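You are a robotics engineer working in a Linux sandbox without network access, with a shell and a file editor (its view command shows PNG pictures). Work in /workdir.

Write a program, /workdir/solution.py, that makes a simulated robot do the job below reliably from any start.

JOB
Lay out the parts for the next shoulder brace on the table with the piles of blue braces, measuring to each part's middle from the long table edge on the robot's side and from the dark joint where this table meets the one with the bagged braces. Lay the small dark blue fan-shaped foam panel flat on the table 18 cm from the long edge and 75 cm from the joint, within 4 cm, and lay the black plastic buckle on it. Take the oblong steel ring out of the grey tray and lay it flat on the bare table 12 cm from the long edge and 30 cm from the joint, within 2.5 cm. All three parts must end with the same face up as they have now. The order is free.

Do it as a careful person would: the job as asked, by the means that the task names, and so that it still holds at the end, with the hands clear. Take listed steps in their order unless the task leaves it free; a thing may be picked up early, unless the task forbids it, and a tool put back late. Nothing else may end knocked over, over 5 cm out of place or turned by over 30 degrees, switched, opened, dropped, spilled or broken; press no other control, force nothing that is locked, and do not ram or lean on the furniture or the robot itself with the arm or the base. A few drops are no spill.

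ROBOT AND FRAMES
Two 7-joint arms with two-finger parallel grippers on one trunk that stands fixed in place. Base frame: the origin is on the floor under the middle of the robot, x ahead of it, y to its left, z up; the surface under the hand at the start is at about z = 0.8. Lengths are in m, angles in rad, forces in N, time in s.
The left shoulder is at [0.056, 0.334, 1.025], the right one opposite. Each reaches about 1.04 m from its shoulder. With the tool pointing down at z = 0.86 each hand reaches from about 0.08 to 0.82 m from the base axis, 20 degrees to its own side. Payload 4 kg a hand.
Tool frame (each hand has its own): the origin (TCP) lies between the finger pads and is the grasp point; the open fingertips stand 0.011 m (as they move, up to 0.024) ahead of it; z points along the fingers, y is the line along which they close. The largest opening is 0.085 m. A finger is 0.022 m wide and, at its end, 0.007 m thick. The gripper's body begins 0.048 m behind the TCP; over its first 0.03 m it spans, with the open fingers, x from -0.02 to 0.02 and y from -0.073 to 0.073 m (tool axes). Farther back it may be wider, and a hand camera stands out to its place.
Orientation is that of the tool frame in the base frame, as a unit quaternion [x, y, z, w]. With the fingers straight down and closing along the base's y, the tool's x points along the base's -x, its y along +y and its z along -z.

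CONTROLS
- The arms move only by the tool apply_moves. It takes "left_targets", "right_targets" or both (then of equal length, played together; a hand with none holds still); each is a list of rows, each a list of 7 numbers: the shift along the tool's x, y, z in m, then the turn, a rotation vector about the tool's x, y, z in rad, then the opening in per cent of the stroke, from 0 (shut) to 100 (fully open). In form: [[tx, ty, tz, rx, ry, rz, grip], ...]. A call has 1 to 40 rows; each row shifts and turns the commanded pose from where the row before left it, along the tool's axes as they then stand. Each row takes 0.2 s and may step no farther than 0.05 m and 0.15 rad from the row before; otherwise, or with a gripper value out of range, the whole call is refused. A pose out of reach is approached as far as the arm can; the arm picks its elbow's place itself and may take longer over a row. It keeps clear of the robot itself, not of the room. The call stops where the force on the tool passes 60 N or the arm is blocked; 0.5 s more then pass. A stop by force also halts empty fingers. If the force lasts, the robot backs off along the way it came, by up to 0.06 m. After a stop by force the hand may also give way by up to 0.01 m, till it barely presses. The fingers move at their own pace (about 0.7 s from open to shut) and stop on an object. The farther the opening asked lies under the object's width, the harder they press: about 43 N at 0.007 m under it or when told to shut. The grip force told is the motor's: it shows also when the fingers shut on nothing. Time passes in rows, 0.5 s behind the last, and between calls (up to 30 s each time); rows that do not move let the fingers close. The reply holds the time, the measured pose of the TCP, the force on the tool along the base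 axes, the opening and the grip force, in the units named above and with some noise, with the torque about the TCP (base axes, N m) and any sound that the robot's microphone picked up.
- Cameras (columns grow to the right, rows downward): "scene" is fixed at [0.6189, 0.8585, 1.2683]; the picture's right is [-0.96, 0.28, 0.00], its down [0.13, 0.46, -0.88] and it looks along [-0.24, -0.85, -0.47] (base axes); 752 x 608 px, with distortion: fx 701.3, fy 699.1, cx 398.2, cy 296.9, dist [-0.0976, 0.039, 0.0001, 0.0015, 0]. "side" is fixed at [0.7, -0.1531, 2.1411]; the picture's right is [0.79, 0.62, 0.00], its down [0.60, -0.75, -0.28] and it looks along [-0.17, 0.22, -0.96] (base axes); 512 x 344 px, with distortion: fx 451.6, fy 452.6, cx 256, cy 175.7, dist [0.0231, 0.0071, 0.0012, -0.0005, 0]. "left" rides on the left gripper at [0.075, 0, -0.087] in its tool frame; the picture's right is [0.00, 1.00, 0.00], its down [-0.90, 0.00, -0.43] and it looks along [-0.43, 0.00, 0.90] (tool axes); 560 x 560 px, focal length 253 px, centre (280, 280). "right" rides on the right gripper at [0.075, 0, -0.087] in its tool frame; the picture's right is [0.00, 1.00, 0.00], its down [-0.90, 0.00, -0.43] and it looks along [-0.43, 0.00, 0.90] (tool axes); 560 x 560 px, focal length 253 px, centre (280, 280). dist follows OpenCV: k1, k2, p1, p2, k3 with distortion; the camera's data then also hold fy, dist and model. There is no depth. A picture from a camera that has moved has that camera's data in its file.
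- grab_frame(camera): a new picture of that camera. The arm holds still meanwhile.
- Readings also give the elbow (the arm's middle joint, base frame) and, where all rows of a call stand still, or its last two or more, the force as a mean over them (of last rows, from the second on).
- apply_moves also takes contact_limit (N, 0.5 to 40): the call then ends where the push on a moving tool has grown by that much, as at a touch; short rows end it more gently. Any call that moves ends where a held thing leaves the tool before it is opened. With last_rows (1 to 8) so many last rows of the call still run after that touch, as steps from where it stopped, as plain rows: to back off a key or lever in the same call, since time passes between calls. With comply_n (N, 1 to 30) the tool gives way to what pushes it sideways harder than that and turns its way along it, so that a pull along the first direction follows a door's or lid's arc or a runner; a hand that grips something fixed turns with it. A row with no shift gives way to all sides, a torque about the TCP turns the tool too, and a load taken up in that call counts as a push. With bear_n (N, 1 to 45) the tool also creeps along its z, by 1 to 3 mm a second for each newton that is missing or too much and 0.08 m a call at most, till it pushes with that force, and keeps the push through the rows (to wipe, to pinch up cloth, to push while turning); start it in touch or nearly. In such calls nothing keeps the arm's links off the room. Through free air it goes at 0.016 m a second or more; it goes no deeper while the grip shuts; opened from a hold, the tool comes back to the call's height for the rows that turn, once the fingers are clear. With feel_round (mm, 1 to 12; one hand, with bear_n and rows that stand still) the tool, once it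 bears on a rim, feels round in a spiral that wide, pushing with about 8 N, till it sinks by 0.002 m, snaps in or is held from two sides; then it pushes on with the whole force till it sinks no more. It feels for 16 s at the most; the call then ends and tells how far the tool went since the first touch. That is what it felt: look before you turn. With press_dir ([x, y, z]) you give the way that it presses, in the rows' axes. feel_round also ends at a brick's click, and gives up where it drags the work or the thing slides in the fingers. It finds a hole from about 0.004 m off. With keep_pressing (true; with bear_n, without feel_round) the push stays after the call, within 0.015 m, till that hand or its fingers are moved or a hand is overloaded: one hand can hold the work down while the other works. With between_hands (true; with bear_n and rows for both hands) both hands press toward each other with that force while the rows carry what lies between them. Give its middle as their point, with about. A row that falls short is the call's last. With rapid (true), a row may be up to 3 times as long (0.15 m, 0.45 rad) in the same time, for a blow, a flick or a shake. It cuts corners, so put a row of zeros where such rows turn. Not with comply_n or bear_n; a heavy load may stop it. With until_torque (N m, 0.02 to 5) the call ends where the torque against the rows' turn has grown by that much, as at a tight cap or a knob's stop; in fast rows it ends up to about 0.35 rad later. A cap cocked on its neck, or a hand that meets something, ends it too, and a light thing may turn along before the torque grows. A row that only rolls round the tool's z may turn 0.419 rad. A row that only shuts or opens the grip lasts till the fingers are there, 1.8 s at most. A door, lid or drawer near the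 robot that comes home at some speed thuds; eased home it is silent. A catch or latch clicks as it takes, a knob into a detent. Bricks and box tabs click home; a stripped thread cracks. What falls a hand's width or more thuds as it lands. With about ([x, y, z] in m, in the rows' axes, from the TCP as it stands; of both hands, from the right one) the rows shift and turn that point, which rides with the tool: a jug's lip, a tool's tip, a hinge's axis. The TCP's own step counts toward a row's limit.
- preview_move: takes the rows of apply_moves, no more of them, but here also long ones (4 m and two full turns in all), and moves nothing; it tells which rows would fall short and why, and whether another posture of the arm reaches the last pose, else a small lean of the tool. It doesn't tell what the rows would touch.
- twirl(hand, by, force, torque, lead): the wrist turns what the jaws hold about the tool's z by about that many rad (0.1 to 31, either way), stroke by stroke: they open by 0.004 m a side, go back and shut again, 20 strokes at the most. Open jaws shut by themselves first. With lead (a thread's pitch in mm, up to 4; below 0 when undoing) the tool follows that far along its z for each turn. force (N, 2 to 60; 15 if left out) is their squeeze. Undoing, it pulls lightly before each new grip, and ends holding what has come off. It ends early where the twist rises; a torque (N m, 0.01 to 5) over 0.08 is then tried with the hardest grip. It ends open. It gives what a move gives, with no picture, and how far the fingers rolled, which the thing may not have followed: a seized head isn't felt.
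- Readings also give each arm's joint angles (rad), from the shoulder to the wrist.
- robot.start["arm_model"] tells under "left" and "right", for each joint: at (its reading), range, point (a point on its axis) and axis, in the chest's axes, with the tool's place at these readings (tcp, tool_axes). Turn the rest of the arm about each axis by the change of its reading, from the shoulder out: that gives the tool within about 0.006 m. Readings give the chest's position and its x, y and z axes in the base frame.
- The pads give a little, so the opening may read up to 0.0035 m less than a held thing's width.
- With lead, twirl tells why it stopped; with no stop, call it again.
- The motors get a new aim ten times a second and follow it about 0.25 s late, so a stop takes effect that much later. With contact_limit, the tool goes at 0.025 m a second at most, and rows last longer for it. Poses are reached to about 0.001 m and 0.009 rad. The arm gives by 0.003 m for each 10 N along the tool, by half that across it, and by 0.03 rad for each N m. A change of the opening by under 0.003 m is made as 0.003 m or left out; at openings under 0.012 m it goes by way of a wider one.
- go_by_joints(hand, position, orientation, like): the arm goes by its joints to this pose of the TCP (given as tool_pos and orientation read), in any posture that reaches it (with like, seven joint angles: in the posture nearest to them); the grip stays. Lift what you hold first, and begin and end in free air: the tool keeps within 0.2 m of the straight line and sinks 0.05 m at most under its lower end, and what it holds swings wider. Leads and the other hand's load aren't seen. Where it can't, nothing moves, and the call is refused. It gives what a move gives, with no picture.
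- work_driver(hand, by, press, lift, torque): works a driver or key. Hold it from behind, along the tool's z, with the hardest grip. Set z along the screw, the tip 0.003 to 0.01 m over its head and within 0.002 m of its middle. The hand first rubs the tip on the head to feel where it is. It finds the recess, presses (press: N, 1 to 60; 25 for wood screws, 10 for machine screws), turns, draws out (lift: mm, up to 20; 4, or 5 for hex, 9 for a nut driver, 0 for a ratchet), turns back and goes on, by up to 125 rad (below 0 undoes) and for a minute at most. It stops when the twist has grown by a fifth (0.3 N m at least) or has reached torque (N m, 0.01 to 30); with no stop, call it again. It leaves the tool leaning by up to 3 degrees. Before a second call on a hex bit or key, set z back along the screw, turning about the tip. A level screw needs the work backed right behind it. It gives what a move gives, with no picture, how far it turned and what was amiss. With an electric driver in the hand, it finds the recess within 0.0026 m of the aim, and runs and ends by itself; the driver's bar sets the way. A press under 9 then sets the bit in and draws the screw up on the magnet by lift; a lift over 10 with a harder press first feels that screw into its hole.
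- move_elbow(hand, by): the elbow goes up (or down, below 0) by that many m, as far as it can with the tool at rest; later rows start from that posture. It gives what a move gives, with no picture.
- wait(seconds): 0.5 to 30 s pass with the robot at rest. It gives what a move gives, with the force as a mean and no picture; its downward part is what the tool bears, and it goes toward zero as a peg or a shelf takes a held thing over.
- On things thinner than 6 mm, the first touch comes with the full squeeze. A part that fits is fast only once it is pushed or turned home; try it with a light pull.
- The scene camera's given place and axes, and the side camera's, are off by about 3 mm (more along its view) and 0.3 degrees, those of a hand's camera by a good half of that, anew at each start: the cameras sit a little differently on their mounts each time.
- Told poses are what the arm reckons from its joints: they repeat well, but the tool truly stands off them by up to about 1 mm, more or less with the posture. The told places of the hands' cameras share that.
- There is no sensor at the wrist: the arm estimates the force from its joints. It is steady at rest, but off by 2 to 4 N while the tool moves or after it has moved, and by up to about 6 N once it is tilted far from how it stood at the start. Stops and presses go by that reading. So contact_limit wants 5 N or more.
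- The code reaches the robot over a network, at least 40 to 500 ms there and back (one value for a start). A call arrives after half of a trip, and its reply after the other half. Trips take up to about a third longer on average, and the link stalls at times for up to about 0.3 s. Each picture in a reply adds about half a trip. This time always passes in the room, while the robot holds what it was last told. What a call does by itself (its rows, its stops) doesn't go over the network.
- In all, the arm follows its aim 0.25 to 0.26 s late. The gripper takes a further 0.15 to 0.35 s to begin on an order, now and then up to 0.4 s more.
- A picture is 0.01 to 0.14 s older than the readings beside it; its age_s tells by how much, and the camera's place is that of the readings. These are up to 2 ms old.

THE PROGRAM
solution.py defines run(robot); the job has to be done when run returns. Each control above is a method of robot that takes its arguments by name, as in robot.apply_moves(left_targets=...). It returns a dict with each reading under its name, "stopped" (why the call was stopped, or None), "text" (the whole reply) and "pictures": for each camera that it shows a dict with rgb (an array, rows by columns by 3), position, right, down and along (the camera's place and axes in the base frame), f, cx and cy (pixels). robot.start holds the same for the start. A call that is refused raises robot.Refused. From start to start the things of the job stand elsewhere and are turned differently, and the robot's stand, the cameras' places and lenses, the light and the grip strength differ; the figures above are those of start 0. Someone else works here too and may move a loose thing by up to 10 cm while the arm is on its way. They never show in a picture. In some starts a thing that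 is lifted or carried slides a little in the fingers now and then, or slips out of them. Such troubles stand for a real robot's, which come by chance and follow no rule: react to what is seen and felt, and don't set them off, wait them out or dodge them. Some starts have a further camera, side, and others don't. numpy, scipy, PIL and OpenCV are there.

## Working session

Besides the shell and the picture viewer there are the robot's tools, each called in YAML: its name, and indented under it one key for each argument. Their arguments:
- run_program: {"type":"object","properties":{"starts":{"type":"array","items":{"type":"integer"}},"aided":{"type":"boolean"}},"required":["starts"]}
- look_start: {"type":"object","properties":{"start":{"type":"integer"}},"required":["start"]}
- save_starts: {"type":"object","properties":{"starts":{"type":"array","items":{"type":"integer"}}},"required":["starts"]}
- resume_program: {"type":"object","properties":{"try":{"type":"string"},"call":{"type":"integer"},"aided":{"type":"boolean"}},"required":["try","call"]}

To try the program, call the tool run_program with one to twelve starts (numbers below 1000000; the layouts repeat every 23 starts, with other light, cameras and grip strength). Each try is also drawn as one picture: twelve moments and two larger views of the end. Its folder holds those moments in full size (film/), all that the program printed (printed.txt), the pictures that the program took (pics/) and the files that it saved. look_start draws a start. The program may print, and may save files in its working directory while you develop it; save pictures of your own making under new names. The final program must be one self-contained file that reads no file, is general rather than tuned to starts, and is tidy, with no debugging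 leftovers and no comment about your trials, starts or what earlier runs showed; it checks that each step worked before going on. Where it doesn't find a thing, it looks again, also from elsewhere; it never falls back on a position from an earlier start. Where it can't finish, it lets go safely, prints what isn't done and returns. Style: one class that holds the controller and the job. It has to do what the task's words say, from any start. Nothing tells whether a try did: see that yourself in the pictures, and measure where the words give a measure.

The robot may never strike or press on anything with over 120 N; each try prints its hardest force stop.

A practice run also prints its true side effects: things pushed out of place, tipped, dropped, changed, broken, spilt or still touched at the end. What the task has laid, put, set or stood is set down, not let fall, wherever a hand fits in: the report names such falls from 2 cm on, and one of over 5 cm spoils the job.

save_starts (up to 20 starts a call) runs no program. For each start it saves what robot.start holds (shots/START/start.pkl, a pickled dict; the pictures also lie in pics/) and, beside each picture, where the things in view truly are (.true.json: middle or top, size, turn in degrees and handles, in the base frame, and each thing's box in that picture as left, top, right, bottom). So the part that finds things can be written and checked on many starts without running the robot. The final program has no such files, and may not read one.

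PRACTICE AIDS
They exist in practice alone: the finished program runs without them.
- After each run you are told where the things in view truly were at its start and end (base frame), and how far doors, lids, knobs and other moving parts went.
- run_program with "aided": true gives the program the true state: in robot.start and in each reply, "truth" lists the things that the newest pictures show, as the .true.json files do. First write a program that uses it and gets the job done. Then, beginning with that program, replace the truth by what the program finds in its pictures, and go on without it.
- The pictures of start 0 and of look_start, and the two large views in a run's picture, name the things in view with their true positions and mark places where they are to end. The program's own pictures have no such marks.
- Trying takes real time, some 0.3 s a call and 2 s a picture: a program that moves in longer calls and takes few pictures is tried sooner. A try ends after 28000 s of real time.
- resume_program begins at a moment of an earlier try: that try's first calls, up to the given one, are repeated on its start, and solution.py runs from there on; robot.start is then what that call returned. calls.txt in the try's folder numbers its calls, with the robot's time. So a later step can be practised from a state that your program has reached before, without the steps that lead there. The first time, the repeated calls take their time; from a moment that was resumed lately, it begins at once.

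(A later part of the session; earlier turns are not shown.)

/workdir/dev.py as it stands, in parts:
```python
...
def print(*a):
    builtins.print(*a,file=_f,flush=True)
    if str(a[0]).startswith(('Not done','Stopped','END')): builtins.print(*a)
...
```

```bash
cd /workdir && cat vis.py && cat tail.py && cat dev.py && cat ed.py && cat x1.py
```

```text
    # ------------------------------------------------------------------ pictures

    def rectify(self, picture, low, high, cell, height):
        """The picture seen from straight above on a level plane, and where the hand doesn't hide it."""
        xs, ys = (np.arange(a, b, cell, dtype=np.float32) for a, b in zip(low, high))
        eye = np.asarray(picture["position"], float)
        drop = self.table_z + height - eye[2]
        u, v, depth = (np.float32(axis[0]) * (xs[:, None] - np.float32(eye[0]))
                       + np.float32(axis[1]) * (ys[None, :] - np.float32(eye[1])) + np.float32(axis[2] * drop)
                       for axis in (picture["right"], picture["down"], picture["along"]))
        u, v = u / np.maximum(depth, 1e-3), v / np.maximum(depth, 1e-3)
        col, row = u * picture["f"] + picture["cx"] - 0.5, v * picture["f"] + picture["cy"] - 0.5
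        rgb = picture["rgb"].astype(np.float32)
        shrink = cell * picture["f"] / abs(drop)
        if shrink > 1.2:
            rgb = cv2.GaussianBlur(rgb, (0, 0), 0.4 * shrink)
        between_fingers = (np.abs(u) < picture["opening"] / 0.28) & (v < 0.6)
        seen = ((depth > 0.02) & (depth < 3 * abs(drop)) & ((v < 0.065) | between_fingers)
                & (col > 1) & (col < rgb.shape[1] - 2) & (row > 1))
        top = cv2.remap(rgb, col.astype(np.float32), row.astype(np.float32), cv2.INTER_LINEAR,
                        borderMode=cv2.BORDER_REPLICATE)
        return top + 4, seen

    @staticmethod
    def grid(low, high, cell):
        xs, ys = (np.arange(a, b, cell, dtype=np.float32) for a, b in zip(low, high))
        return np.stack(np.meshgrid(xs, ys, indexing="ij"), -1)

    def table_coordinates(self, xy):
        """Distances from the long edge and from the joint."""
        return (xy - self.corner) @ self.table_axes.T

    def table_point(self, from_edge, from_joint):
        return self.corner + np.array([from_edge, from_joint]) @ self.table_axes

    def shades(self, picture, low, high, cell, height):
        """Lightness and blueness from above, both relative to the bare table, and where they are seen."""
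        if "table" not in picture:
            foot = np.asarray(picture["position"][:2])
            top, seen = self.rectify(picture, foot - 0.35, foot + 0.35, 0.005, 0.0)
            colours = top[seen & (self.table_coordinates(self.grid(foot - 0.35, foot + 0.35, 0.005))[..., 0] > TRIM)]
            light = colours.sum(1)
            picture["table"] = np.median(colours[light > 0.6 * np.percentile(light, 95)], axis=0)
        top, seen = self.rectify(picture, low, high, cell, height)
        top /= picture["table"]
        return top.mean(2), np.log(top[..., 2] / top[..., 0]), seen

    def window(self, picture):
        """The part of the map that a picture shows sharply enough to find things in."""
        foot, radius = np.asarray(picture["position"][:2]), 0.1 + picture["position"][2] - self.table_z
        return np.maximum(foot - radius, MAP_LOW), np.minimum(foot + radius, MAP_HIGH)

    @staticmethod
    def morphed(mask, operation, diameter):
        """A mask of the map's scale, eroded, dilated, opened or closed by a disc."""
        size = int(round(diameter / MAP_CELL)) | 1
        disc = cv2.getStructuringElement(cv2.MORPH_ELLIPSE, (size, size))
        return cv2.morphologyEx(mask.astype(np.uint8), operation, disc).astype(bool)

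    def find_table(self, picture):
        """Sets the table's frame from the long edge and the joint; tells whether both were seen."""
        cell = 0.001
        foot = np.asarray(picture["position"][:2])
        low, high = foot - [0.25, 0.4], foot + [0.3, 0.4]
        top, seen = self.rectify(picture, low, high, cell, 0.0)
        light = cv2.GaussianBlur(top.mean(2), (0, 0), 1.0) / np.median(top.mean(2)[seen])
        light[~seen] = np.nan

        def median_along(image, slope):
            rows, cols = np.indices(image.shape)
            moved = rows + np.round(slope * (cols - image.shape[1] / 2)).astype(int)
            lines = image[np.clip(moved, 0, len(image) - 1), cols][:, ::5]
            lines[np.isfinite(lines).sum(1) < 0.2 / (5 * cell)] = 0
            return np.nanmedian(lines, axis=1)

        # The edge is the farthest long step from dark to light: from the floor onto the table's trim.
        step = np.roll(light, -2, 0) - np.roll(light, 2, 0)
        slopes = np.arange(-0.12, 0.121, 0.004)
        steps = np.array([median_along(step, slope) for slope in slopes])
        strong = np.flatnonzero(steps.max(0) > max(0.12, 0.4 * steps.max()))
        if not len(strong):
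            return False
        first = max(strong[-1] - 8, 0)
        near = steps[:, first:strong[-1] + 1]
        weight = np.maximum(near - 0.9 * near.max(), 0)
        slope = weight.sum(1) @ slopes / weight.sum()
        row = first + weight.sum(0) @ np.arange(near.shape[1]) / weight.sum()
        on_edge = low + cell * np.array([row, light.shape[1] / 2])
        inward = np.array([1, -slope]) / np.hypot(1, slope)
        along = np.array([-inward[1], inward[0]])

        # The joint is a long dark line square to it, light on both sides.
        groove = np.minimum(np.roll(light, 9, 1), np.roll(light, -9, 1)) - light
        groove[:int(row + TRIM / cell)] = np.nan
        grooves = median_along(groove.T, -slope)
        if grooves.max() < 0.3:
            return False
        weight = np.maximum(grooves - 0.7 * grooves.max(), 0) * (np.abs(np.arange(len(grooves)) - grooves.argmax()) < 10)
        on_joint = low + cell * np.array([light.shape[0] / 2, weight @ np.arange(len(grooves)) / weight.sum()])
        self.corner = on_edge + along * ((on_joint - on_edge) @ along)
        self.table_axes = np.array([inward, -np.sign(self.corner @ along) * along])
        return True

    def panel_mask(self, picture, low, high):
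        light, blue, seen = self.shades(picture, low, high, MAP_CELL, 0.7 * PANEL_THICKNESS)
        blue = cv2.GaussianBlur(blue, (0, 0), 1.0)
        over_table = self.table_coordinates(self.grid(low, high, MAP_CELL))[..., 0] > 0.004
        dark = seen & (light < 0.5)
        navy = dark & (blue > 0.12)
        return navy, dark & (over_table | navy), seen

    def find_panel(self, picture):
        """The panel's outline: a wholly seen, convex, dark blue patch of the right area."""
        low, high = self.window(picture)
        navy, dark, seen = self.panel_mask(picture, low, high)
        cores = self.morphed(self.morphed(navy, cv2.MORPH_OPEN, 0.014), cv2.MORPH_CLOSE, 0.05)
        patches = self.morphed(dark, cv2.MORPH_OPEN, 0.006) & self.morphed(cores, cv2.MORPH_DILATE, 0.03)
        hidden = self.morphed(~seen, cv2.MORPH_DILATE, 0.006)
        hidden[[0, -1]] = hidden[:, [0, -1]] = True
        for contour in cv2.findContours(patches.astype(np.uint8), cv2.RETR_EXTERNAL, cv2.CHAIN_APPROX_NONE)[0]:
            hull = cv2.convexHull(contour)
            area = cv2.contourArea(hull)
            if (0.8 < area * MAP_CELL ** 2 / PANEL_AREA < 1.2 and cv2.contourArea(contour) > 0.9 * area
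                    and not hidden[contour[:, 0, 1], contour[:, 0, 0]].any()):
                return low + MAP_CELL * hull[:, 0, ::-1]
        return None

    def feature(self, name, picture, low, high, cell, height):
        """What sets a thing's rim off from its ground (blackness, a warm sheen or a sharp edge), and where it may lie."""
        light, blue, seen = self.shades(picture, low, high, cell, height)
        if name == "buckle":
            value = np.clip((0.65 - light) / 0.25, 0, 1) * np.clip((0.25 - blue) / 0.25, 0, 1)
        elif name == "ring":
            value = 0.55 * np.log(light + 0.1) - 3 * blue
        else:
            value = self.sharpness(light, cell)
        points = self.grid(low, high, cell)
        on_braces = cv2.GaussianBlur(blue, (0, 0), 0.006 / cell) > 0.15
        if self.panel is not None:
            on_braces &= np.linalg.norm(points - self.middle("panel"), axis=-1) > np.sqrt(PANEL_AREA)
        return value.astype(np.float32), seen & ~on_braces & (self.table_coordinates(points)[..., 0] > 0)

    @staticmethod
    def sharpness(light, cell):
        """Relative change of lightness over 4 mm."""
        level = cv2.GaussianBlur(np.log(light + 0.1), (0, 0), 0.0012 / cell)
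        return np.hypot(*np.gradient(level)) * 0.004 / cell

    @staticmethod
    def best_match(name, value, seen, cell, yaws):
        """(score, row, column, yaw) of the rectangle whose rim stands out best and most evenly all round."""
        rim = RIM[name]

        def shifted(image, by):
            return cv2.warpAffine(image, np.array([[1, 0, by[1] / cell], [0, 1, by[0] / cell]]), image.shape[::-1],
                                  flags=cv2.INTER_LINEAR | cv2.WARP_INVERSE_MAP, borderMode=cv2.BORDER_REPLICATE)

        half = int(rim["piece"] / 2 / cell) + 2
        offsets = (np.indices((2 * half + 1, 2 * half + 1)).transpose(1, 2, 0) - half) * cell
        best = (-1.0, 0, 0, 0.0)
        for yaw in yaws:
            pieces = []
            for angle, (length, width) in ((yaw, rim["size"]), (yaw + np.pi / 2, rim["size"][::-1])):
                along, across = np.array([[np.cos(angle), np.sin(angle)], [-np.sin(angle), np.cos(angle)]])
                stroke = np.exp(-0.5 * (offsets @ across / 0.001) ** 2) * (np.abs(offsets @ along) < rim["piece"] / 2)
                line = cv2.filter2D(value, -1, (stroke / stroke.sum()).astype(np.float32))
                count = int(length / rim["piece"])
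                for out in (across, -across):
                    contrast = line - np.max([shifted(line, out * offset) for offset in rim["beside"]], axis=0)
                    contrast *= seen / (np.abs(contrast) + np.float32(rim["contrast"]))
                    pieces += [shifted(contrast, out * width / 2 + along * (k - (count - 1) / 2) * rim["piece"])
                               for k in range(count)]
            mean = sum(pieces) / len(pieces)
            score = mean - np.sqrt(sum((piece - mean) ** 2 for piece in pieces) / len(pieces))
            row, col = np.unravel_index(score.argmax(), score.shape)
            best = max(best, (float(score[row, col]), row, col, yaw))
        return best

    def find_thing(self, name, picture):
        """(score, place) of what looks most like the buckle, the ring or the tray in a picture."""
        rise, cell = RIM[name]["rise"], RIM[name]["cell"]
        low, high = self.window(picture)
        value, seen = self.feature(name, picture, low, high, cell, rise)
        _, row, col, yaw = self.best_match(name, value, seen, cell, np.arange(0, np.pi, np.pi / 24))
        xy = low + cell * np.array([row, col])
        ground = 0.0 if name == "tray" else self.ground_at(xy)
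        cell, margin = cell / 2, 0.7 * SIZE[name][0] + 0.01
        value, seen = self.feature(name, picture, xy - margin, xy + margin, cell, rise + ground)
        score, row, col, yaw = self.best_match(name, value, seen, cell, yaw + np.arange(-5, 6) * 0.022)
        return score, np.array([*(xy - margin + cell * np.array([row, col])), yaw])

    @staticmethod
    def turned(points, angle):
        """Points in the plane, turned about the origin."""
        cos, sin = np.cos(angle), np.sin(angle)
        return np.stack([cos * points[..., 0] - sin * points[..., 1], sin * points[..., 0] + cos * points[..., 1]], -1)


def run(robot):
    BraceLayout(robot).run()


# ---- development logging
import pickle, time, functools, builtins
_f=open('trace.txt','w')
def print(*a):
    builtins.print(*a,file=_f,flush=True)
    if str(a[0]).startswith(('Not done','Stopped','END')): builtins.print(*a)
class Dev(BraceLayout):
    log=[]; depth=0; T={}
    def picture(self, hand):
        r=self.robot.grab_frame(camera=hand)
        p=dict(r["pictures"][hand]); p["opening"]=self.readings[hand+"_width"]
        for a in r.get('truth',[]) if 'truth' in r else []: self.T[a['name']]=a
        self.log.append(dict(pic=p,hand=hand,truth=dict(self.T),t=self.readings['t'],places=dict(self.places),panel=self.panel,corner=self.corner,axes=self.table_axes))
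        return p
    def find_thing(self,name,picture):
        s,p=super().find_thing(name,picture)
        if name!='tray' and picture is self.log[-1]['pic']:
            a=self.T.get({'ring':'strap ring'}.get(name,name))
            print('  '*self.depth+f'pic{len(self.log)-1} {name} {s:.2f}',fmt(p),'err',fmt((p[:2]-a['centre'][:2])*1000) if a and 'centre' in a else '')
        return s,p
    def move(self,hand,path,step=0.04,**o):
        r=super().move(hand,path,step,**o)
        if not r and not o: print('  '*self.depth+'SHORT',hand,fmt(path[-1]),fmt(self.pose(hand)),self.readings['stopped'],[l[:150] for l in self.readings['text'].split('\n') if 'reach' in l])
        return r
    def in_reach(self,hand,path):
        t=self.robot.preview_move(**{hand+"_targets":self.rows(hand,path,1.0,0.8)[:40]})["text"]
        ok="every row is in reach" in t
        if not ok: print('PREVIEW',fmt(path[-1]),t[:330].replace('\n',' '))
        return ok
def fmt(v):
    if isinstance(v,np.ndarray): return '['+' '.join('%.3f'%x if abs(x)<4 else '%.1f'%x for x in v.ravel()[:5])+']'
    if isinstance(v,(float,np.floating)): return '%.4f'%v
    if isinstance(v,(tuple,list)): return '('+','.join(fmt(x) for x in v)+')'
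    if isinstance(v,dict): return '{}'
    return str(v)
def traced(n):
    f=getattr(BraceLayout,n)
    def g(self,*a,**k):
        r=f(self,*a,**k)
        if not(n=='in_reach' and r): print(f"{self.readings['t']:.0f}",n,*[fmt(x) for x in a],'->',fmt(r),*(['w',self.readings[a[0]+'_width']] if n in('pick','carry') else []))
        return r
    setattr(Dev,n,g)
for n in 'survey plan_grip pick carry nudge slide touch panel_is_still lay_panel lay_buckle lay_ring'.split(): traced(n)
def run(robot):
    d=Dev(robot); t=time.process_time()
    try: d.run()
    finally:
        print('END t',d.readings['t'],'cpu',round(time.process_time()-t),'corner',fmt(d.corner),fmt(d.table_axes),'z',fmt(d.table_z),'pics',len(d.log))
        pickle.dump(d.log,open('log.pkl','wb'))
def sub(path, old, new, count=1):
    s=open(path).read()
    assert s.count(old)==count, (s.count(old), old)
    open(path,'w').write(s.replace(old,new))
def method(path, name, new):
    """replace a whole method (without its decorator)"""
    import re
    s=open(path).read()
    i=s.index(f'    def {name}(')
    m=re.search(r'\n\n(    def |    @|    # ---)', s[i:])
    j=i+m.start()+1 if m else len(s)
    open(path,'w').write(s[:i]+new.strip('\n')+'\n'+s[j:])

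def run(robot):
    for cam in ('scene','right','side'):
        try: print(cam,[a for a in robot.grab_frame(camera=cam)['truth'] if a['name']=='strap ring'])
        except Exception as e: print(cam,e)
```

```bash
cd /workdir && sed -n 195,310p job.py
```

```text
        pose = next((pose for pose in poses[:12] if self.in_reach(hand, [self.raised(pose, HOVER), pose])), None)
        if pose is None:
            raise RuntimeError(f"the {name} is out of reach")
        if self.press_on(hand, name, pose, opening):
            self.slide(hand, name, shift)
        self.rise(hand)

    def press_on(self, hand, name, pose, opening):
        """Sets the fingertips on top of a part; tells whether they came to rest at its height."""
        top = PANEL_THICKNESS if name == "panel" else self.ground_at(self.middle(name)) + SIZE[name][2]
        height = self.touch(hand, pose) if self.hover(hand, pose, opening) else None
        return height is not None and -0.007 < height - top < 0.004

    def slide(self, hand, name, shift):
        """Moves the part under the fingertips along its ground; turns the panel where that keeps it clear."""
        self.map_obstacles(name)
        start = self.pose(hand)
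        probes = np.vstack([self.probes(self.asked[hand]), self.load_probes(hand, name)])
        routes = []
        for turn in (0, 0.3, -0.3, 0.7, -0.7) if name == "panel" else (0,):
            cost, path = self.route(hand, start, start + [*shift, 0, turn, 0], probes, lifts=(0.0,), loaded=True)
            routes.append((cost + 0.2 * abs(turn), turn, path))
        _, turn, path = min(routes, key=lambda route: route[0])
        self.move(hand, path, step=0.01, bear_n=PRESS_FORCE)
        if name == "panel":
            self.panel = start[:2] + shift + self.turned(self.panel - start[:2], turn)
        else:
            self.places[name] = self.places[name] + [*shift, 0]

    # ------------------------------------------------------------------ looking

    def picture(self, hand):
        picture = dict(self.robot.grab_frame(camera=hand)["pictures"][hand])
        picture["opening"] = self.readings[hand + "_width"]
        return picture

    def survey(self, shifts=SURVEY_SHIFTS):
        """Looks over the table from high up: finds its edge and joint, maps it and notes where the things seem to be."""
        pictures = []
        for shift in shifts:
            for hand, views in SURVEY.items():
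                for x, y, tilt in views:
                    self.travel(hand, np.array([x + shift[0], y + shift[1], self.table_z + WIDE[2], 0.1, tilt]), STROKE)
                    pictures.append(self.picture(hand))
            if any(self.find_table(picture) for picture in reversed(pictures)) or self.corner is not None:
                break
        else:
            raise RuntimeError("the table's edge and the joint were not found")
        self.from_edge = self.table_coordinates(self.cells)[..., 0]
        for picture in pictures:
            outline = self.find_panel(picture)
            self.panel = self.panel if outline is None else outline
        for name in ("tray", "buckle", "ring"):
            score, place = max((self.find_thing(name, picture) for picture in pictures), key=lambda match: match[0])
            if score > (SURE_MATCH if name == "tray" else LIKELY_MATCH):
                self.places[name] = place
        self.busy[:] = True
        for picture in pictures:
            self.update_map(picture)

    def locate(self, name, goal):
        """Finds a part where it was last; else from higher up and from other sides; else by new surveys."""
        near, far = (WIDE, WIDE + [0, 0, 0.04]) if name == "panel" else (CLOSE, WIDE - [0, 0, 0.08])
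        for shift in (None, *SURVEY_SHIFTS[1:]):
            if shift:
                self.survey([shift])
            if self.middle(name) is None:
                continue
            if self.look_at(name, goal, near, TWISTS, SURE_MATCH):
                return
            for twist in TWISTS:
                if self.look_at(name, goal, far, [twist], LIKELY_MATCH):
                    if name == "panel" or self.look_at(name, goal, near, [twist, *TWISTS], SURE_MATCH):
                        return
        raise RuntimeError(f"the {name} was not found")

    def look_at(self, name, goal, offset, twists, least_match):
        """Looks at a part's last place from the first of these sides that is free; tells whether it was seen."""
        xy = self.middle(name)
        hand = self.hand_for(xy, goal)
        poses = (self.stance(hand, xy, self.azimuth(hand, xy) + twist, offset) for twist in twists)
        return any(self.travel(hand, pose, STROKE) for pose in poses) and self.observe(hand, name, least_match)

    def observe(self, hand, name, least_match):
        """Takes a part's place, the tray's and the map from a new picture; tells whether it shows the part."""
        picture = self.picture(hand)
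        if "tray" not in self.places or np.linalg.norm(self.middle("tray") - picture["position"][:2]) < 0.35:
            score, place = self.find_thing("tray", picture)
            if score > SURE_MATCH:
                self.places["tray"] = place
        if name == "panel":
            outline = self.find_panel(picture)
            found = outline is not None
            self.panel = outline if found else self.panel
        else:
            score, place = self.find_thing(name, picture)
            found = score > least_match
            self.places[name] = place if found else self.places[name]
        self.update_map(picture)
        return found

    def panel_is_still(self, picture):
        """Whether the part of the panel that a picture shows lies where it was seen last."""
        navy, dark, seen = self.panel_mask(picture, MAP_LOW, MAP_HIGH)
        outside = self.distance_to(self.region(self.panel))
        wrong = np.where(outside < 0, ~dark & (self.from_edge > 0.004), navy) & seen & (np.abs(outside) > 0.008) & (outside < 0.1)
        return wrong.sum() * MAP_CELL ** 2 < 0.0005

    # ------------------------------------------------------------------ the map

    def middle(self, name):
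        """The middle of a part as it was last known, or None."""
        if name != "panel":
            return self.places[name][:2] if name in self.places else None
        if self.panel is None:
            return None
```

```bash
cd /workdir && ls runs runs/010* | head -60; grep -n "" runs/010_start7/trace.txt | cut -c1-170 | grep -v -E "PREVIEW|SHORT" | head -120
```

```text
runs:
003_start0
004_start0
005_start0
005_start2
005_start8
006_start0
006_start1
006_start11
006_start2
006_start3
006_start5
006_start7
006_start8
007_start0
007_start1
007_start11
007_start2
007_start3
007_start5
007_start7
007_start8
008_start0
008_start3
009_start0
010_start0
010_start3
010_start5
010_start7

runs/010_start0:
calls.txt
film
film.png
log.pkl
pics
printed.txt
solution.py
trace.txt

runs/010_start3:
calls.txt
film
film.png
log.pkl
pics
printed.txt
solution.py
trace.txt

runs/010_start5:
calls.txt
film
film.png
log.pkl
pics
printed.txt
solution.py
trace.txt

1:pic6 buckle 0.60 [0.823 0.541 0.502] err [0.600 3.200]
2:pic6 ring 0.24 [0.613 0.654 0.066] err [62.6 983.6]
3:26 survey -> None
4:61 touch left [0.470 0.354 0.823 0.848 0.000] -> 0.0002
5:78 touch left [0.494 0.085 0.827 0.283 0.000] -> 0.0063
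6:78 panel_is_still {} -> True
7:85 slide left panel [0.035 -0.181] -> None
12:102 lay_panel -> True
13:pic10 buckle 0.64 [0.823 0.540 0.458] err [0.969 2.469]
14:112 plan_grip left buckle -> ([0.818 0.538 0.822 0.458 0.300],0.0560,0.0340)
15:pic11 buckle 0.63 [0.823 0.541 0.458] err [0.869 2.869]
16:123 touch left [0.818 0.538 0.822 0.458 0.300] -> 0.0001
17:129 pick left buckle [0.818 0.538 0.822 0.458 0.300] 0.0560 0.0340 -> False w 0.0561
18:pic12 buckle 0.64 [0.884 0.596 0.458] err [0.669 2.969]
19:134 plan_grip left buckle -> None
20:143 touch left [0.870 0.584 0.836 0.707 0.525] -> 0.0110
21:146 slide left buckle [-0.194 -0.062] -> None
22:147 nudge left buckle -> None
23:pic13 buckle 0.05 [0.886 0.390 1.419] err [44.3 -192.1]
24:pic14 buckle 0.62 [0.844 0.585 0.502] err [1.569 2.669]
25:pic15 buckle 0.64 [0.843 0.585 0.458] err [1.269 2.569]
27:157 plan_grip left buckle -> ([0.837 0.581 0.823 0.458 0.375],0.0560,0.0340)
28:pic16 buckle 0.62 [0.843 0.586 0.502] err [0.969 3.869]
29:168 touch left [0.836 0.583 0.823 0.502 0.375] -> 0.0001
30:171 pick left buckle [0.837 0.581 0.823 0.458 0.375] 0.0560 0.0340 -> True w 0.034
31:183 carry left [0.530 -0.092] -> True w 0.034
32:186 touch left [0.524 -0.096 0.834 0.506 0.380] -> 0.0136
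33:pic17 buckle 0.59 [0.529 -0.090 0.502] err [0.600 3.569]
34:201 lay_buckle -> True
35:pic18 ring 0.77 [0.551 -0.327 0.022] err [0.800 2.769]
37:205 plan_grip right ring -> ([0.551 -0.327 0.826 0.022 0.000],0.0440,0.0220)
38:pic19 ring 0.77 [0.552 -0.328 0.022] err [2.169 2.169]
39:218 touch right [0.552 -0.328 0.826 0.022 0.000] -> 0.0039
40:220 pick right ring [0.551 -0.327 0.826 0.022 0.000] 0.0440 0.0220 -> True w 0.0221
45:224 carry right [0.440 0.204] -> False w 0.0099
46:pic20 ring 0.84 [0.548 -0.194 2.902] err [-1.600 136.2]
52:229 plan_grip right ring -> ([0.548 -0.194 0.822 -0.240 0.000],0.0440,0.0220)
53:pic21 ring 0.76 [0.550 -0.195 2.880] err [0.069 134.6]
54:244 touch right [0.550 -0.195 0.822 -0.262 0.000] -> -0.0000
55:246 pick right ring [0.548 -0.194 0.822 -0.240 0.000] 0.0440 0.0220 -> True w 0.0221
58:254 carry right [0.440 0.204] -> False w 0.0099
59:pic22 ring 0.79 [0.527 0.085 0.763] err [-23.2 415.0]
60:267 plan_grip left ring -> ([0.527 0.085 0.822 0.763 0.000],0.0440,0.0220)
61:pic23 ring 0.80 [0.527 0.086 0.763] err [-23.0 416.1]
62:278 touch left [0.527 0.086 0.822 0.763 0.000] -> -0.0000
63:280 pick left ring [0.527 0.085 0.822 0.763 0.000] 0.0440 0.0220 -> True w 0.0221
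64:286 carry left [0.469 0.354] -> True w 0.0221
65:290 touch left [0.470 0.355 0.825 0.769 0.001] -> 0.0001
66:pic24 ring 0.82 [0.467 0.356 0.807] err [-0.600 3.369]
67:297 lay_ring -> True
72:309 lay_panel -> False
73:pic26 buckle 0.60 [0.529 -0.091 0.480] err [0.600 3.169]
74:312 lay_buckle -> False
75:pic27 ring 0.83 [0.467 0.356 0.763] err [-1.200 2.969]
76:321 lay_ring -> False
77:Done: the panel at its place.
78:Done: the buckle on the panel.
79:Done: the ring at its place.
80:END t 325.3 cpu 48 corner [0.349 0.654] [1.000 -0.001 -0.001 -1.000] z 0.8002 pics 28
```

```bash
cd /workdir && cat runs/010_start7/printed.txt | tail -20; sed -n 92,135p runs/010_start7/calls.txt | cut -c1-220; python3 - <<'E'
import pickle
L=pickle.load(open('runs/010_start7/log.pkl','rb'))
for i,l in enumerate(L):
    print(i,l['hand'],round(l['t']),l['truth'].get('strap ring'))
E
```

```text
END t 325.3 cpu 48 corner [0.349 0.654] [1.000 -0.001 -0.001 -1.000] z 0.8002 pics 28
92 211.1 s grab_frame
93 213.2 s apply_moves
94 217.7 s apply_moves
95 218.7 s apply_moves
96 220.2 s apply_moves
97 220.5 s preview_move
98 220.6 s preview_move
99 220.8 s preview_move
100 220.9 s preview_move
101 223.5 s apply_moves
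102 224.5 s apply_moves
103 226.5 s apply_moves
104 229.3 s apply_moves
105 229.4 s grab_frame
106 231.1 s preview_move
107 231.4 s preview_move
108 231.5 s preview_move
109 231.6 s preview_move
110 231.7 s preview_move
111 231.8 s preview_move
112 233.4 s apply_moves
113 237.0 s apply_moves
114 237.1 s grab_frame
115 239.2 s apply_moves
116 243.7 s apply_moves
117 244.7 s apply_moves
118 246.3 s apply_moves
119 246.5 s preview_move
120 246.6 s preview_move
121 253.2 s apply_moves
122 254.4 s apply_moves
123 256.4 s apply_moves
124 262.2 s apply_moves
125 266.9 s apply_moves
126 266.9 s grab_frame
127 268.0 s preview_move
128 269.6 s apply_moves
129 271.7 s apply_moves
130 271.8 s grab_frame
131 273.4 s apply_moves
132 277.9 s apply_moves
133 278.9 s apply_moves
134 280.5 s apply_moves
135 280.6 s preview_move
0 right 6 {'name': 'strap ring', 'centre': [0.55, -0.33, 0.806], 'size': [0.046, 0.022, 0.005], 'yaw': 0.0, 'tilt': 0, 'foot_top_z': [0.804, 0.809]}
1 right 8 {'name': 'strap ring', 'centre': [0.55, -0.33, 0.806], 'size': [0.046, 0.022, 0.005], 'yaw': 0.0, 'tilt': 0, 'foot_top_z': [0.804, 0.809]}
2 right 11 {'name': 'strap ring', 'centre': [0.55, -0.33, 0.806], 'size': [0.046, 0.022, 0.005], 'yaw': 0.0, 'tilt': 0, 'foot_top_z': [0.804, 0.809]}
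3 left 18 {'name': 'strap ring', 'centre': [0.55, -0.33, 0.806], 'size': [0.046, 0.022, 0.005], 'yaw': 0.0, 'tilt': 0, 'foot_top_z': [0.804, 0.809]}
4 left 20 {'name': 'strap ring', 'centre': [0.55, -0.33, 0.806], 'size': [0.046, 0.022, 0.005], 'yaw': 0.0, 'tilt': 0, 'foot_top_z': [0.804, 0.809]}
5 left 24 {'name': 'strap ring', 'centre': [0.55, -0.33, 0.806], 'size': [0.046, 0.022, 0.005], 'yaw': 0.0, 'tilt': 0, 'foot_top_z': [0.804, 0.809]}
6 left 26 {'name': 'strap ring', 'centre': [0.55, -0.33, 0.806], 'size': [0.046, 0.022, 0.005], 'yaw': 0.0, 'tilt': 0, 'foot_top_z': [0.804, 0.809]}
7 left 68 {'name': 'strap ring', 'centre': [0.55, -0.33, 0.806], 'size': [0.046, 0.022, 0.005], 'yaw': 0.0, 'tilt': 0, 'foot_top_z': [0.804, 0.809]}
8 left 78 {'name': 'strap ring', 'centre': [0.55, -0.33, 0.806], 'size': [0.046, 0.022, 0.005], 'yaw': 0.0, 'tilt': 0, 'foot_top_z': [0.804, 0.809]}
9 right 102 {'name': 'strap ring', 'centre': [0.55, -0.33, 0.806], 'size': [0.046, 0.022, 0.005], 'yaw': 0.0, 'tilt': 0, 'foot_top_z': [0.804, 0.809]}
10 left 112 {'name': 'strap ring', 'centre': [0.55, -0.33, 0.806], 'size': [0.046, 0.022, 0.005], 'yaw': 0.0, 'tilt': 0, 'foot_top_z': [0.804, 0.809]}
11 left 117 {'name': 'strap ring', 'centre': [0.55, -0.33, 0.806], 'size': [0.046, 0.022, 0.005], 'yaw': 0.0, 'tilt': 0, 'foot_top_z': [0.804, 0.809]}
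12 left 134 {'name': 'strap ring', 'centre': [0.55, -0.33, 0.806], 'size': [0.046, 0.022, 0.005], 'yaw': 0.0, 'tilt': 0, 'foot_top_z': [0.804, 0.809]}
13 left 151 {'name': 'strap ring', 'centre': [0.55, -0.33, 0.806], 'size': [0.046, 0.022, 0.005], 'yaw': 0.0, 'tilt': 0, 'foot_top_z': [0.804, 0.809]}
14 left 154 {'name': 'strap ring', 'centre': [0.55, -0.33, 0.806], 'size': [0.046, 0.022, 0.005], 'yaw': 0.0, 'tilt': 0, 'foot_top_z': [0.804, 0.809]}
15 left 157 {'name': 'strap ring', 'centre': [0.55, -0.33, 0.806], 'size': [0.046, 0.022, 0.005], 'yaw': 0.0, 'tilt': 0, 'foot_top_z': [0.804, 0.809]}
16 left 162 {'name': 'strap ring', 'centre': [0.55, -0.33, 0.806], 'size': [0.046, 0.022, 0.005], 'yaw': 0.0, 'tilt': 0, 'foot_top_z': [0.804, 0.809]}
17 right 201 {'name': 'strap ring', 'centre': [0.55, -0.33, 0.806], 'size': [0.046, 0.022, 0.005], 'yaw': 0.0, 'tilt': 0, 'foot_top_z': [0.804, 0.809]}
18 right 205 {'name': 'strap ring', 'centre': [0.55, -0.33, 0.806], 'size': [0.046, 0.022, 0.005], 'yaw': 0.0, 'tilt': 0, 'foot_top_z': [0.804, 0.809]}
19 right 211 {'name': 'strap ring', 'centre': [0.55, -0.33, 0.806], 'size': [0.046, 0.022, 0.005], 'yaw': 0.0, 'tilt': 0, 'foot_top_z': [0.804, 0.809]}
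20 right 229 {'name': 'strap ring', 'centre': [0.55, -0.33, 0.806], 'size': [0.046, 0.022, 0.005], 'yaw': 0.0, 'tilt': 0, 'foot_top_z': [0.804, 0.809]}
21 right 237 {'name': 'strap ring', 'centre': [0.55, -0.33, 0.806], 'size': [0.046, 0.022, 0.005], 'yaw': 0.0, 'tilt': 0, 'foot_top_z': [0.804, 0.809]}
22 left 267 {'name': 'strap ring', 'centre': [0.55, -0.33, 0.806], 'size': [0.046, 0.022, 0.005], 'yaw': 0.0, 'tilt': 0, 'foot_top_z': [0.804, 0.809]}
23 left 272 {'name': 'strap ring', 'centre': [0.55, -0.33, 0.806], 'size': [0.046, 0.022, 0.005], 'yaw': 0.0, 'tilt': 0, 'foot_top_z': [0.804, 0.809]}
24 left 297 {'name': 'strap ring', 'centre': [0.468, 0.353, 0.802], 'size': [0.046, 0.022, 0.005], 'yaw': 44.0, 'tilt': 180, 'foot_top_z': [0.8, 0.805]}
25 right 309 {'name': 'strap ring', 'centre': [0.468, 0.353, 0.802], 'size': [0.046, 0.022, 0.005], 'yaw': 44.0, 'tilt': 180, 'foot_top_z': [0.8, 0.805]}
26 right 312 {'name': 'strap ring', 'centre': [0.468, 0.353, 0.802], 'size': [0.046, 0.022, 0.005], 'yaw': 44.0, 'tilt': 180, 'foot_top_z': [0.8, 0.805]}
27 left 321 {'name': 'strap ring', 'centre': [0.468, 0.353, 0.802], 'size': [0.046, 0.022, 0.005], 'yaw': 44.0, 'tilt': 180, 'foot_top_z': [0.8, 0.805]}
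```

resume_program:
  try: "010_start7"
  call: 103
  aided: true

```text
start 7: the program ran to its end; ended at 227 s after 3 calls; force stops 1, the hardest at 60 N; side effects: strap ring was let fall 4 cm into its place; picture: runs/011_start7/film.png
truly, at the start (base frame, m): foam panel middle [0.481, 0.09, 0.805], turned 0.0 degrees; buckle middle [0.822, 0.538, 0.805], turned 28.0 degrees; strap ring middle [0.55, -0.33, 0.806], turned 0.0 degrees; empty grey tray middle [0.55, -0.33, 0.817], turned 0.0 degrees; marker pen middle [0.55, 0.26, 0.809], turned 0.0 degrees; blue date stamp middle [0.668, 0.141, 0.825], turned -42.0 degrees; pen middle [0.585, 0.47, 0.805], turned -17.0 degrees
truly, at the end (base frame, m): 
scene []
right []
side []
```

```bash
cd /workdir && cat > x1.py <<'E'
def run(robot):
    def show():
        for cam in ('scene','right','left','side'):
            try: print(cam,[a for a in robot.grab_frame(camera=cam)['truth'] if a['name']=='strap ring'])
            except Exception as e: print(cam,e)
    for k in range(3):
        r=robot.apply_moves(right_targets=[[0,0,-0.03,0,0,0,100]]*2+[[0,0,0,0,0,0,100]])
        print(r['right_tool_pos'])
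        show()
E
cp x1.py solution.py
```

```text
(no output)
```

resume_program:
  try: "010_start7"
  call: 103
  aided: true

```text
start 7: the program ran to its end; ended at 232 s after 15 calls; force stops 0; side effects: strap ring was let fall 4 cm into its place; picture: runs/012_start7/film.png
truly, at the start (base frame, m): foam panel middle [0.481, 0.09, 0.805], turned 0.0 degrees; buckle middle [0.822, 0.538, 0.805], turned 28.0 degrees; strap ring middle [0.55, -0.33, 0.806], turned 0.0 degrees; empty grey tray middle [0.55, -0.33, 0.817], turned 0.0 degrees; marker pen middle [0.55, 0.26, 0.809], turned 0.0 degrees; blue date stamp middle [0.668, 0.141, 0.825], turned -42.0 degrees; pen middle [0.585, 0.47, 0.805], turned -17.0 degrees
truly, at the end (base frame, m): 
[0.5775, -0.2183, 0.9353]
scene []
right []
left []
side []
[0.578, -0.2182, 0.9948]
scene []
right []
left []
side []
[0.578, -0.2183, 1.055]
scene []
right []
left []
side []
```

```bash
cd /workdir && cat > x1.py <<'E'
def run(robot):
    def show():
        for cam in ('scene','right'):
            r=robot.grab_frame(camera=cam)
            print(cam,[(a['name'],a.get('centre'),a.get('tilt')) for a in r['truth']])
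    print(robot.start.get('truth'))
    r=robot.apply_moves(right_targets=[[0,0,-0.03,0,0,0,100]]*4+[[0,0,0,0,0,0,100]])
    print(r['right_tool_pos'],r.get('truth'))
    show()
E
cp x1.py solution.py
```

```text
(no output)
```

resume_program:
  try: "010_start7"
  call: 103
  aided: true

```text
start 7: the program ran to its end; ended at 228 s after 3 calls; force stops 0; side effects: strap ring was let fall 4 cm into its place; picture: runs/013_start7/film.png
truly, at the start (base frame, m): foam panel middle [0.481, 0.09, 0.805], turned 0.0 degrees; buckle middle [0.822, 0.538, 0.805], turned 28.0 degrees; strap ring middle [0.55, -0.33, 0.806], turned 0.0 degrees; empty grey tray middle [0.55, -0.33, 0.817], turned 0.0 degrees; marker pen middle [0.55, 0.26, 0.809], turned 0.0 degrees; blue date stamp middle [0.668, 0.141, 0.825], turned -42.0 degrees; pen middle [0.585, 0.47, 0.805], turned -17.0 degrees
truly, at the end (base frame, m): 
[]
[0.5779, -0.218, 0.995] []
scene []
right []
```

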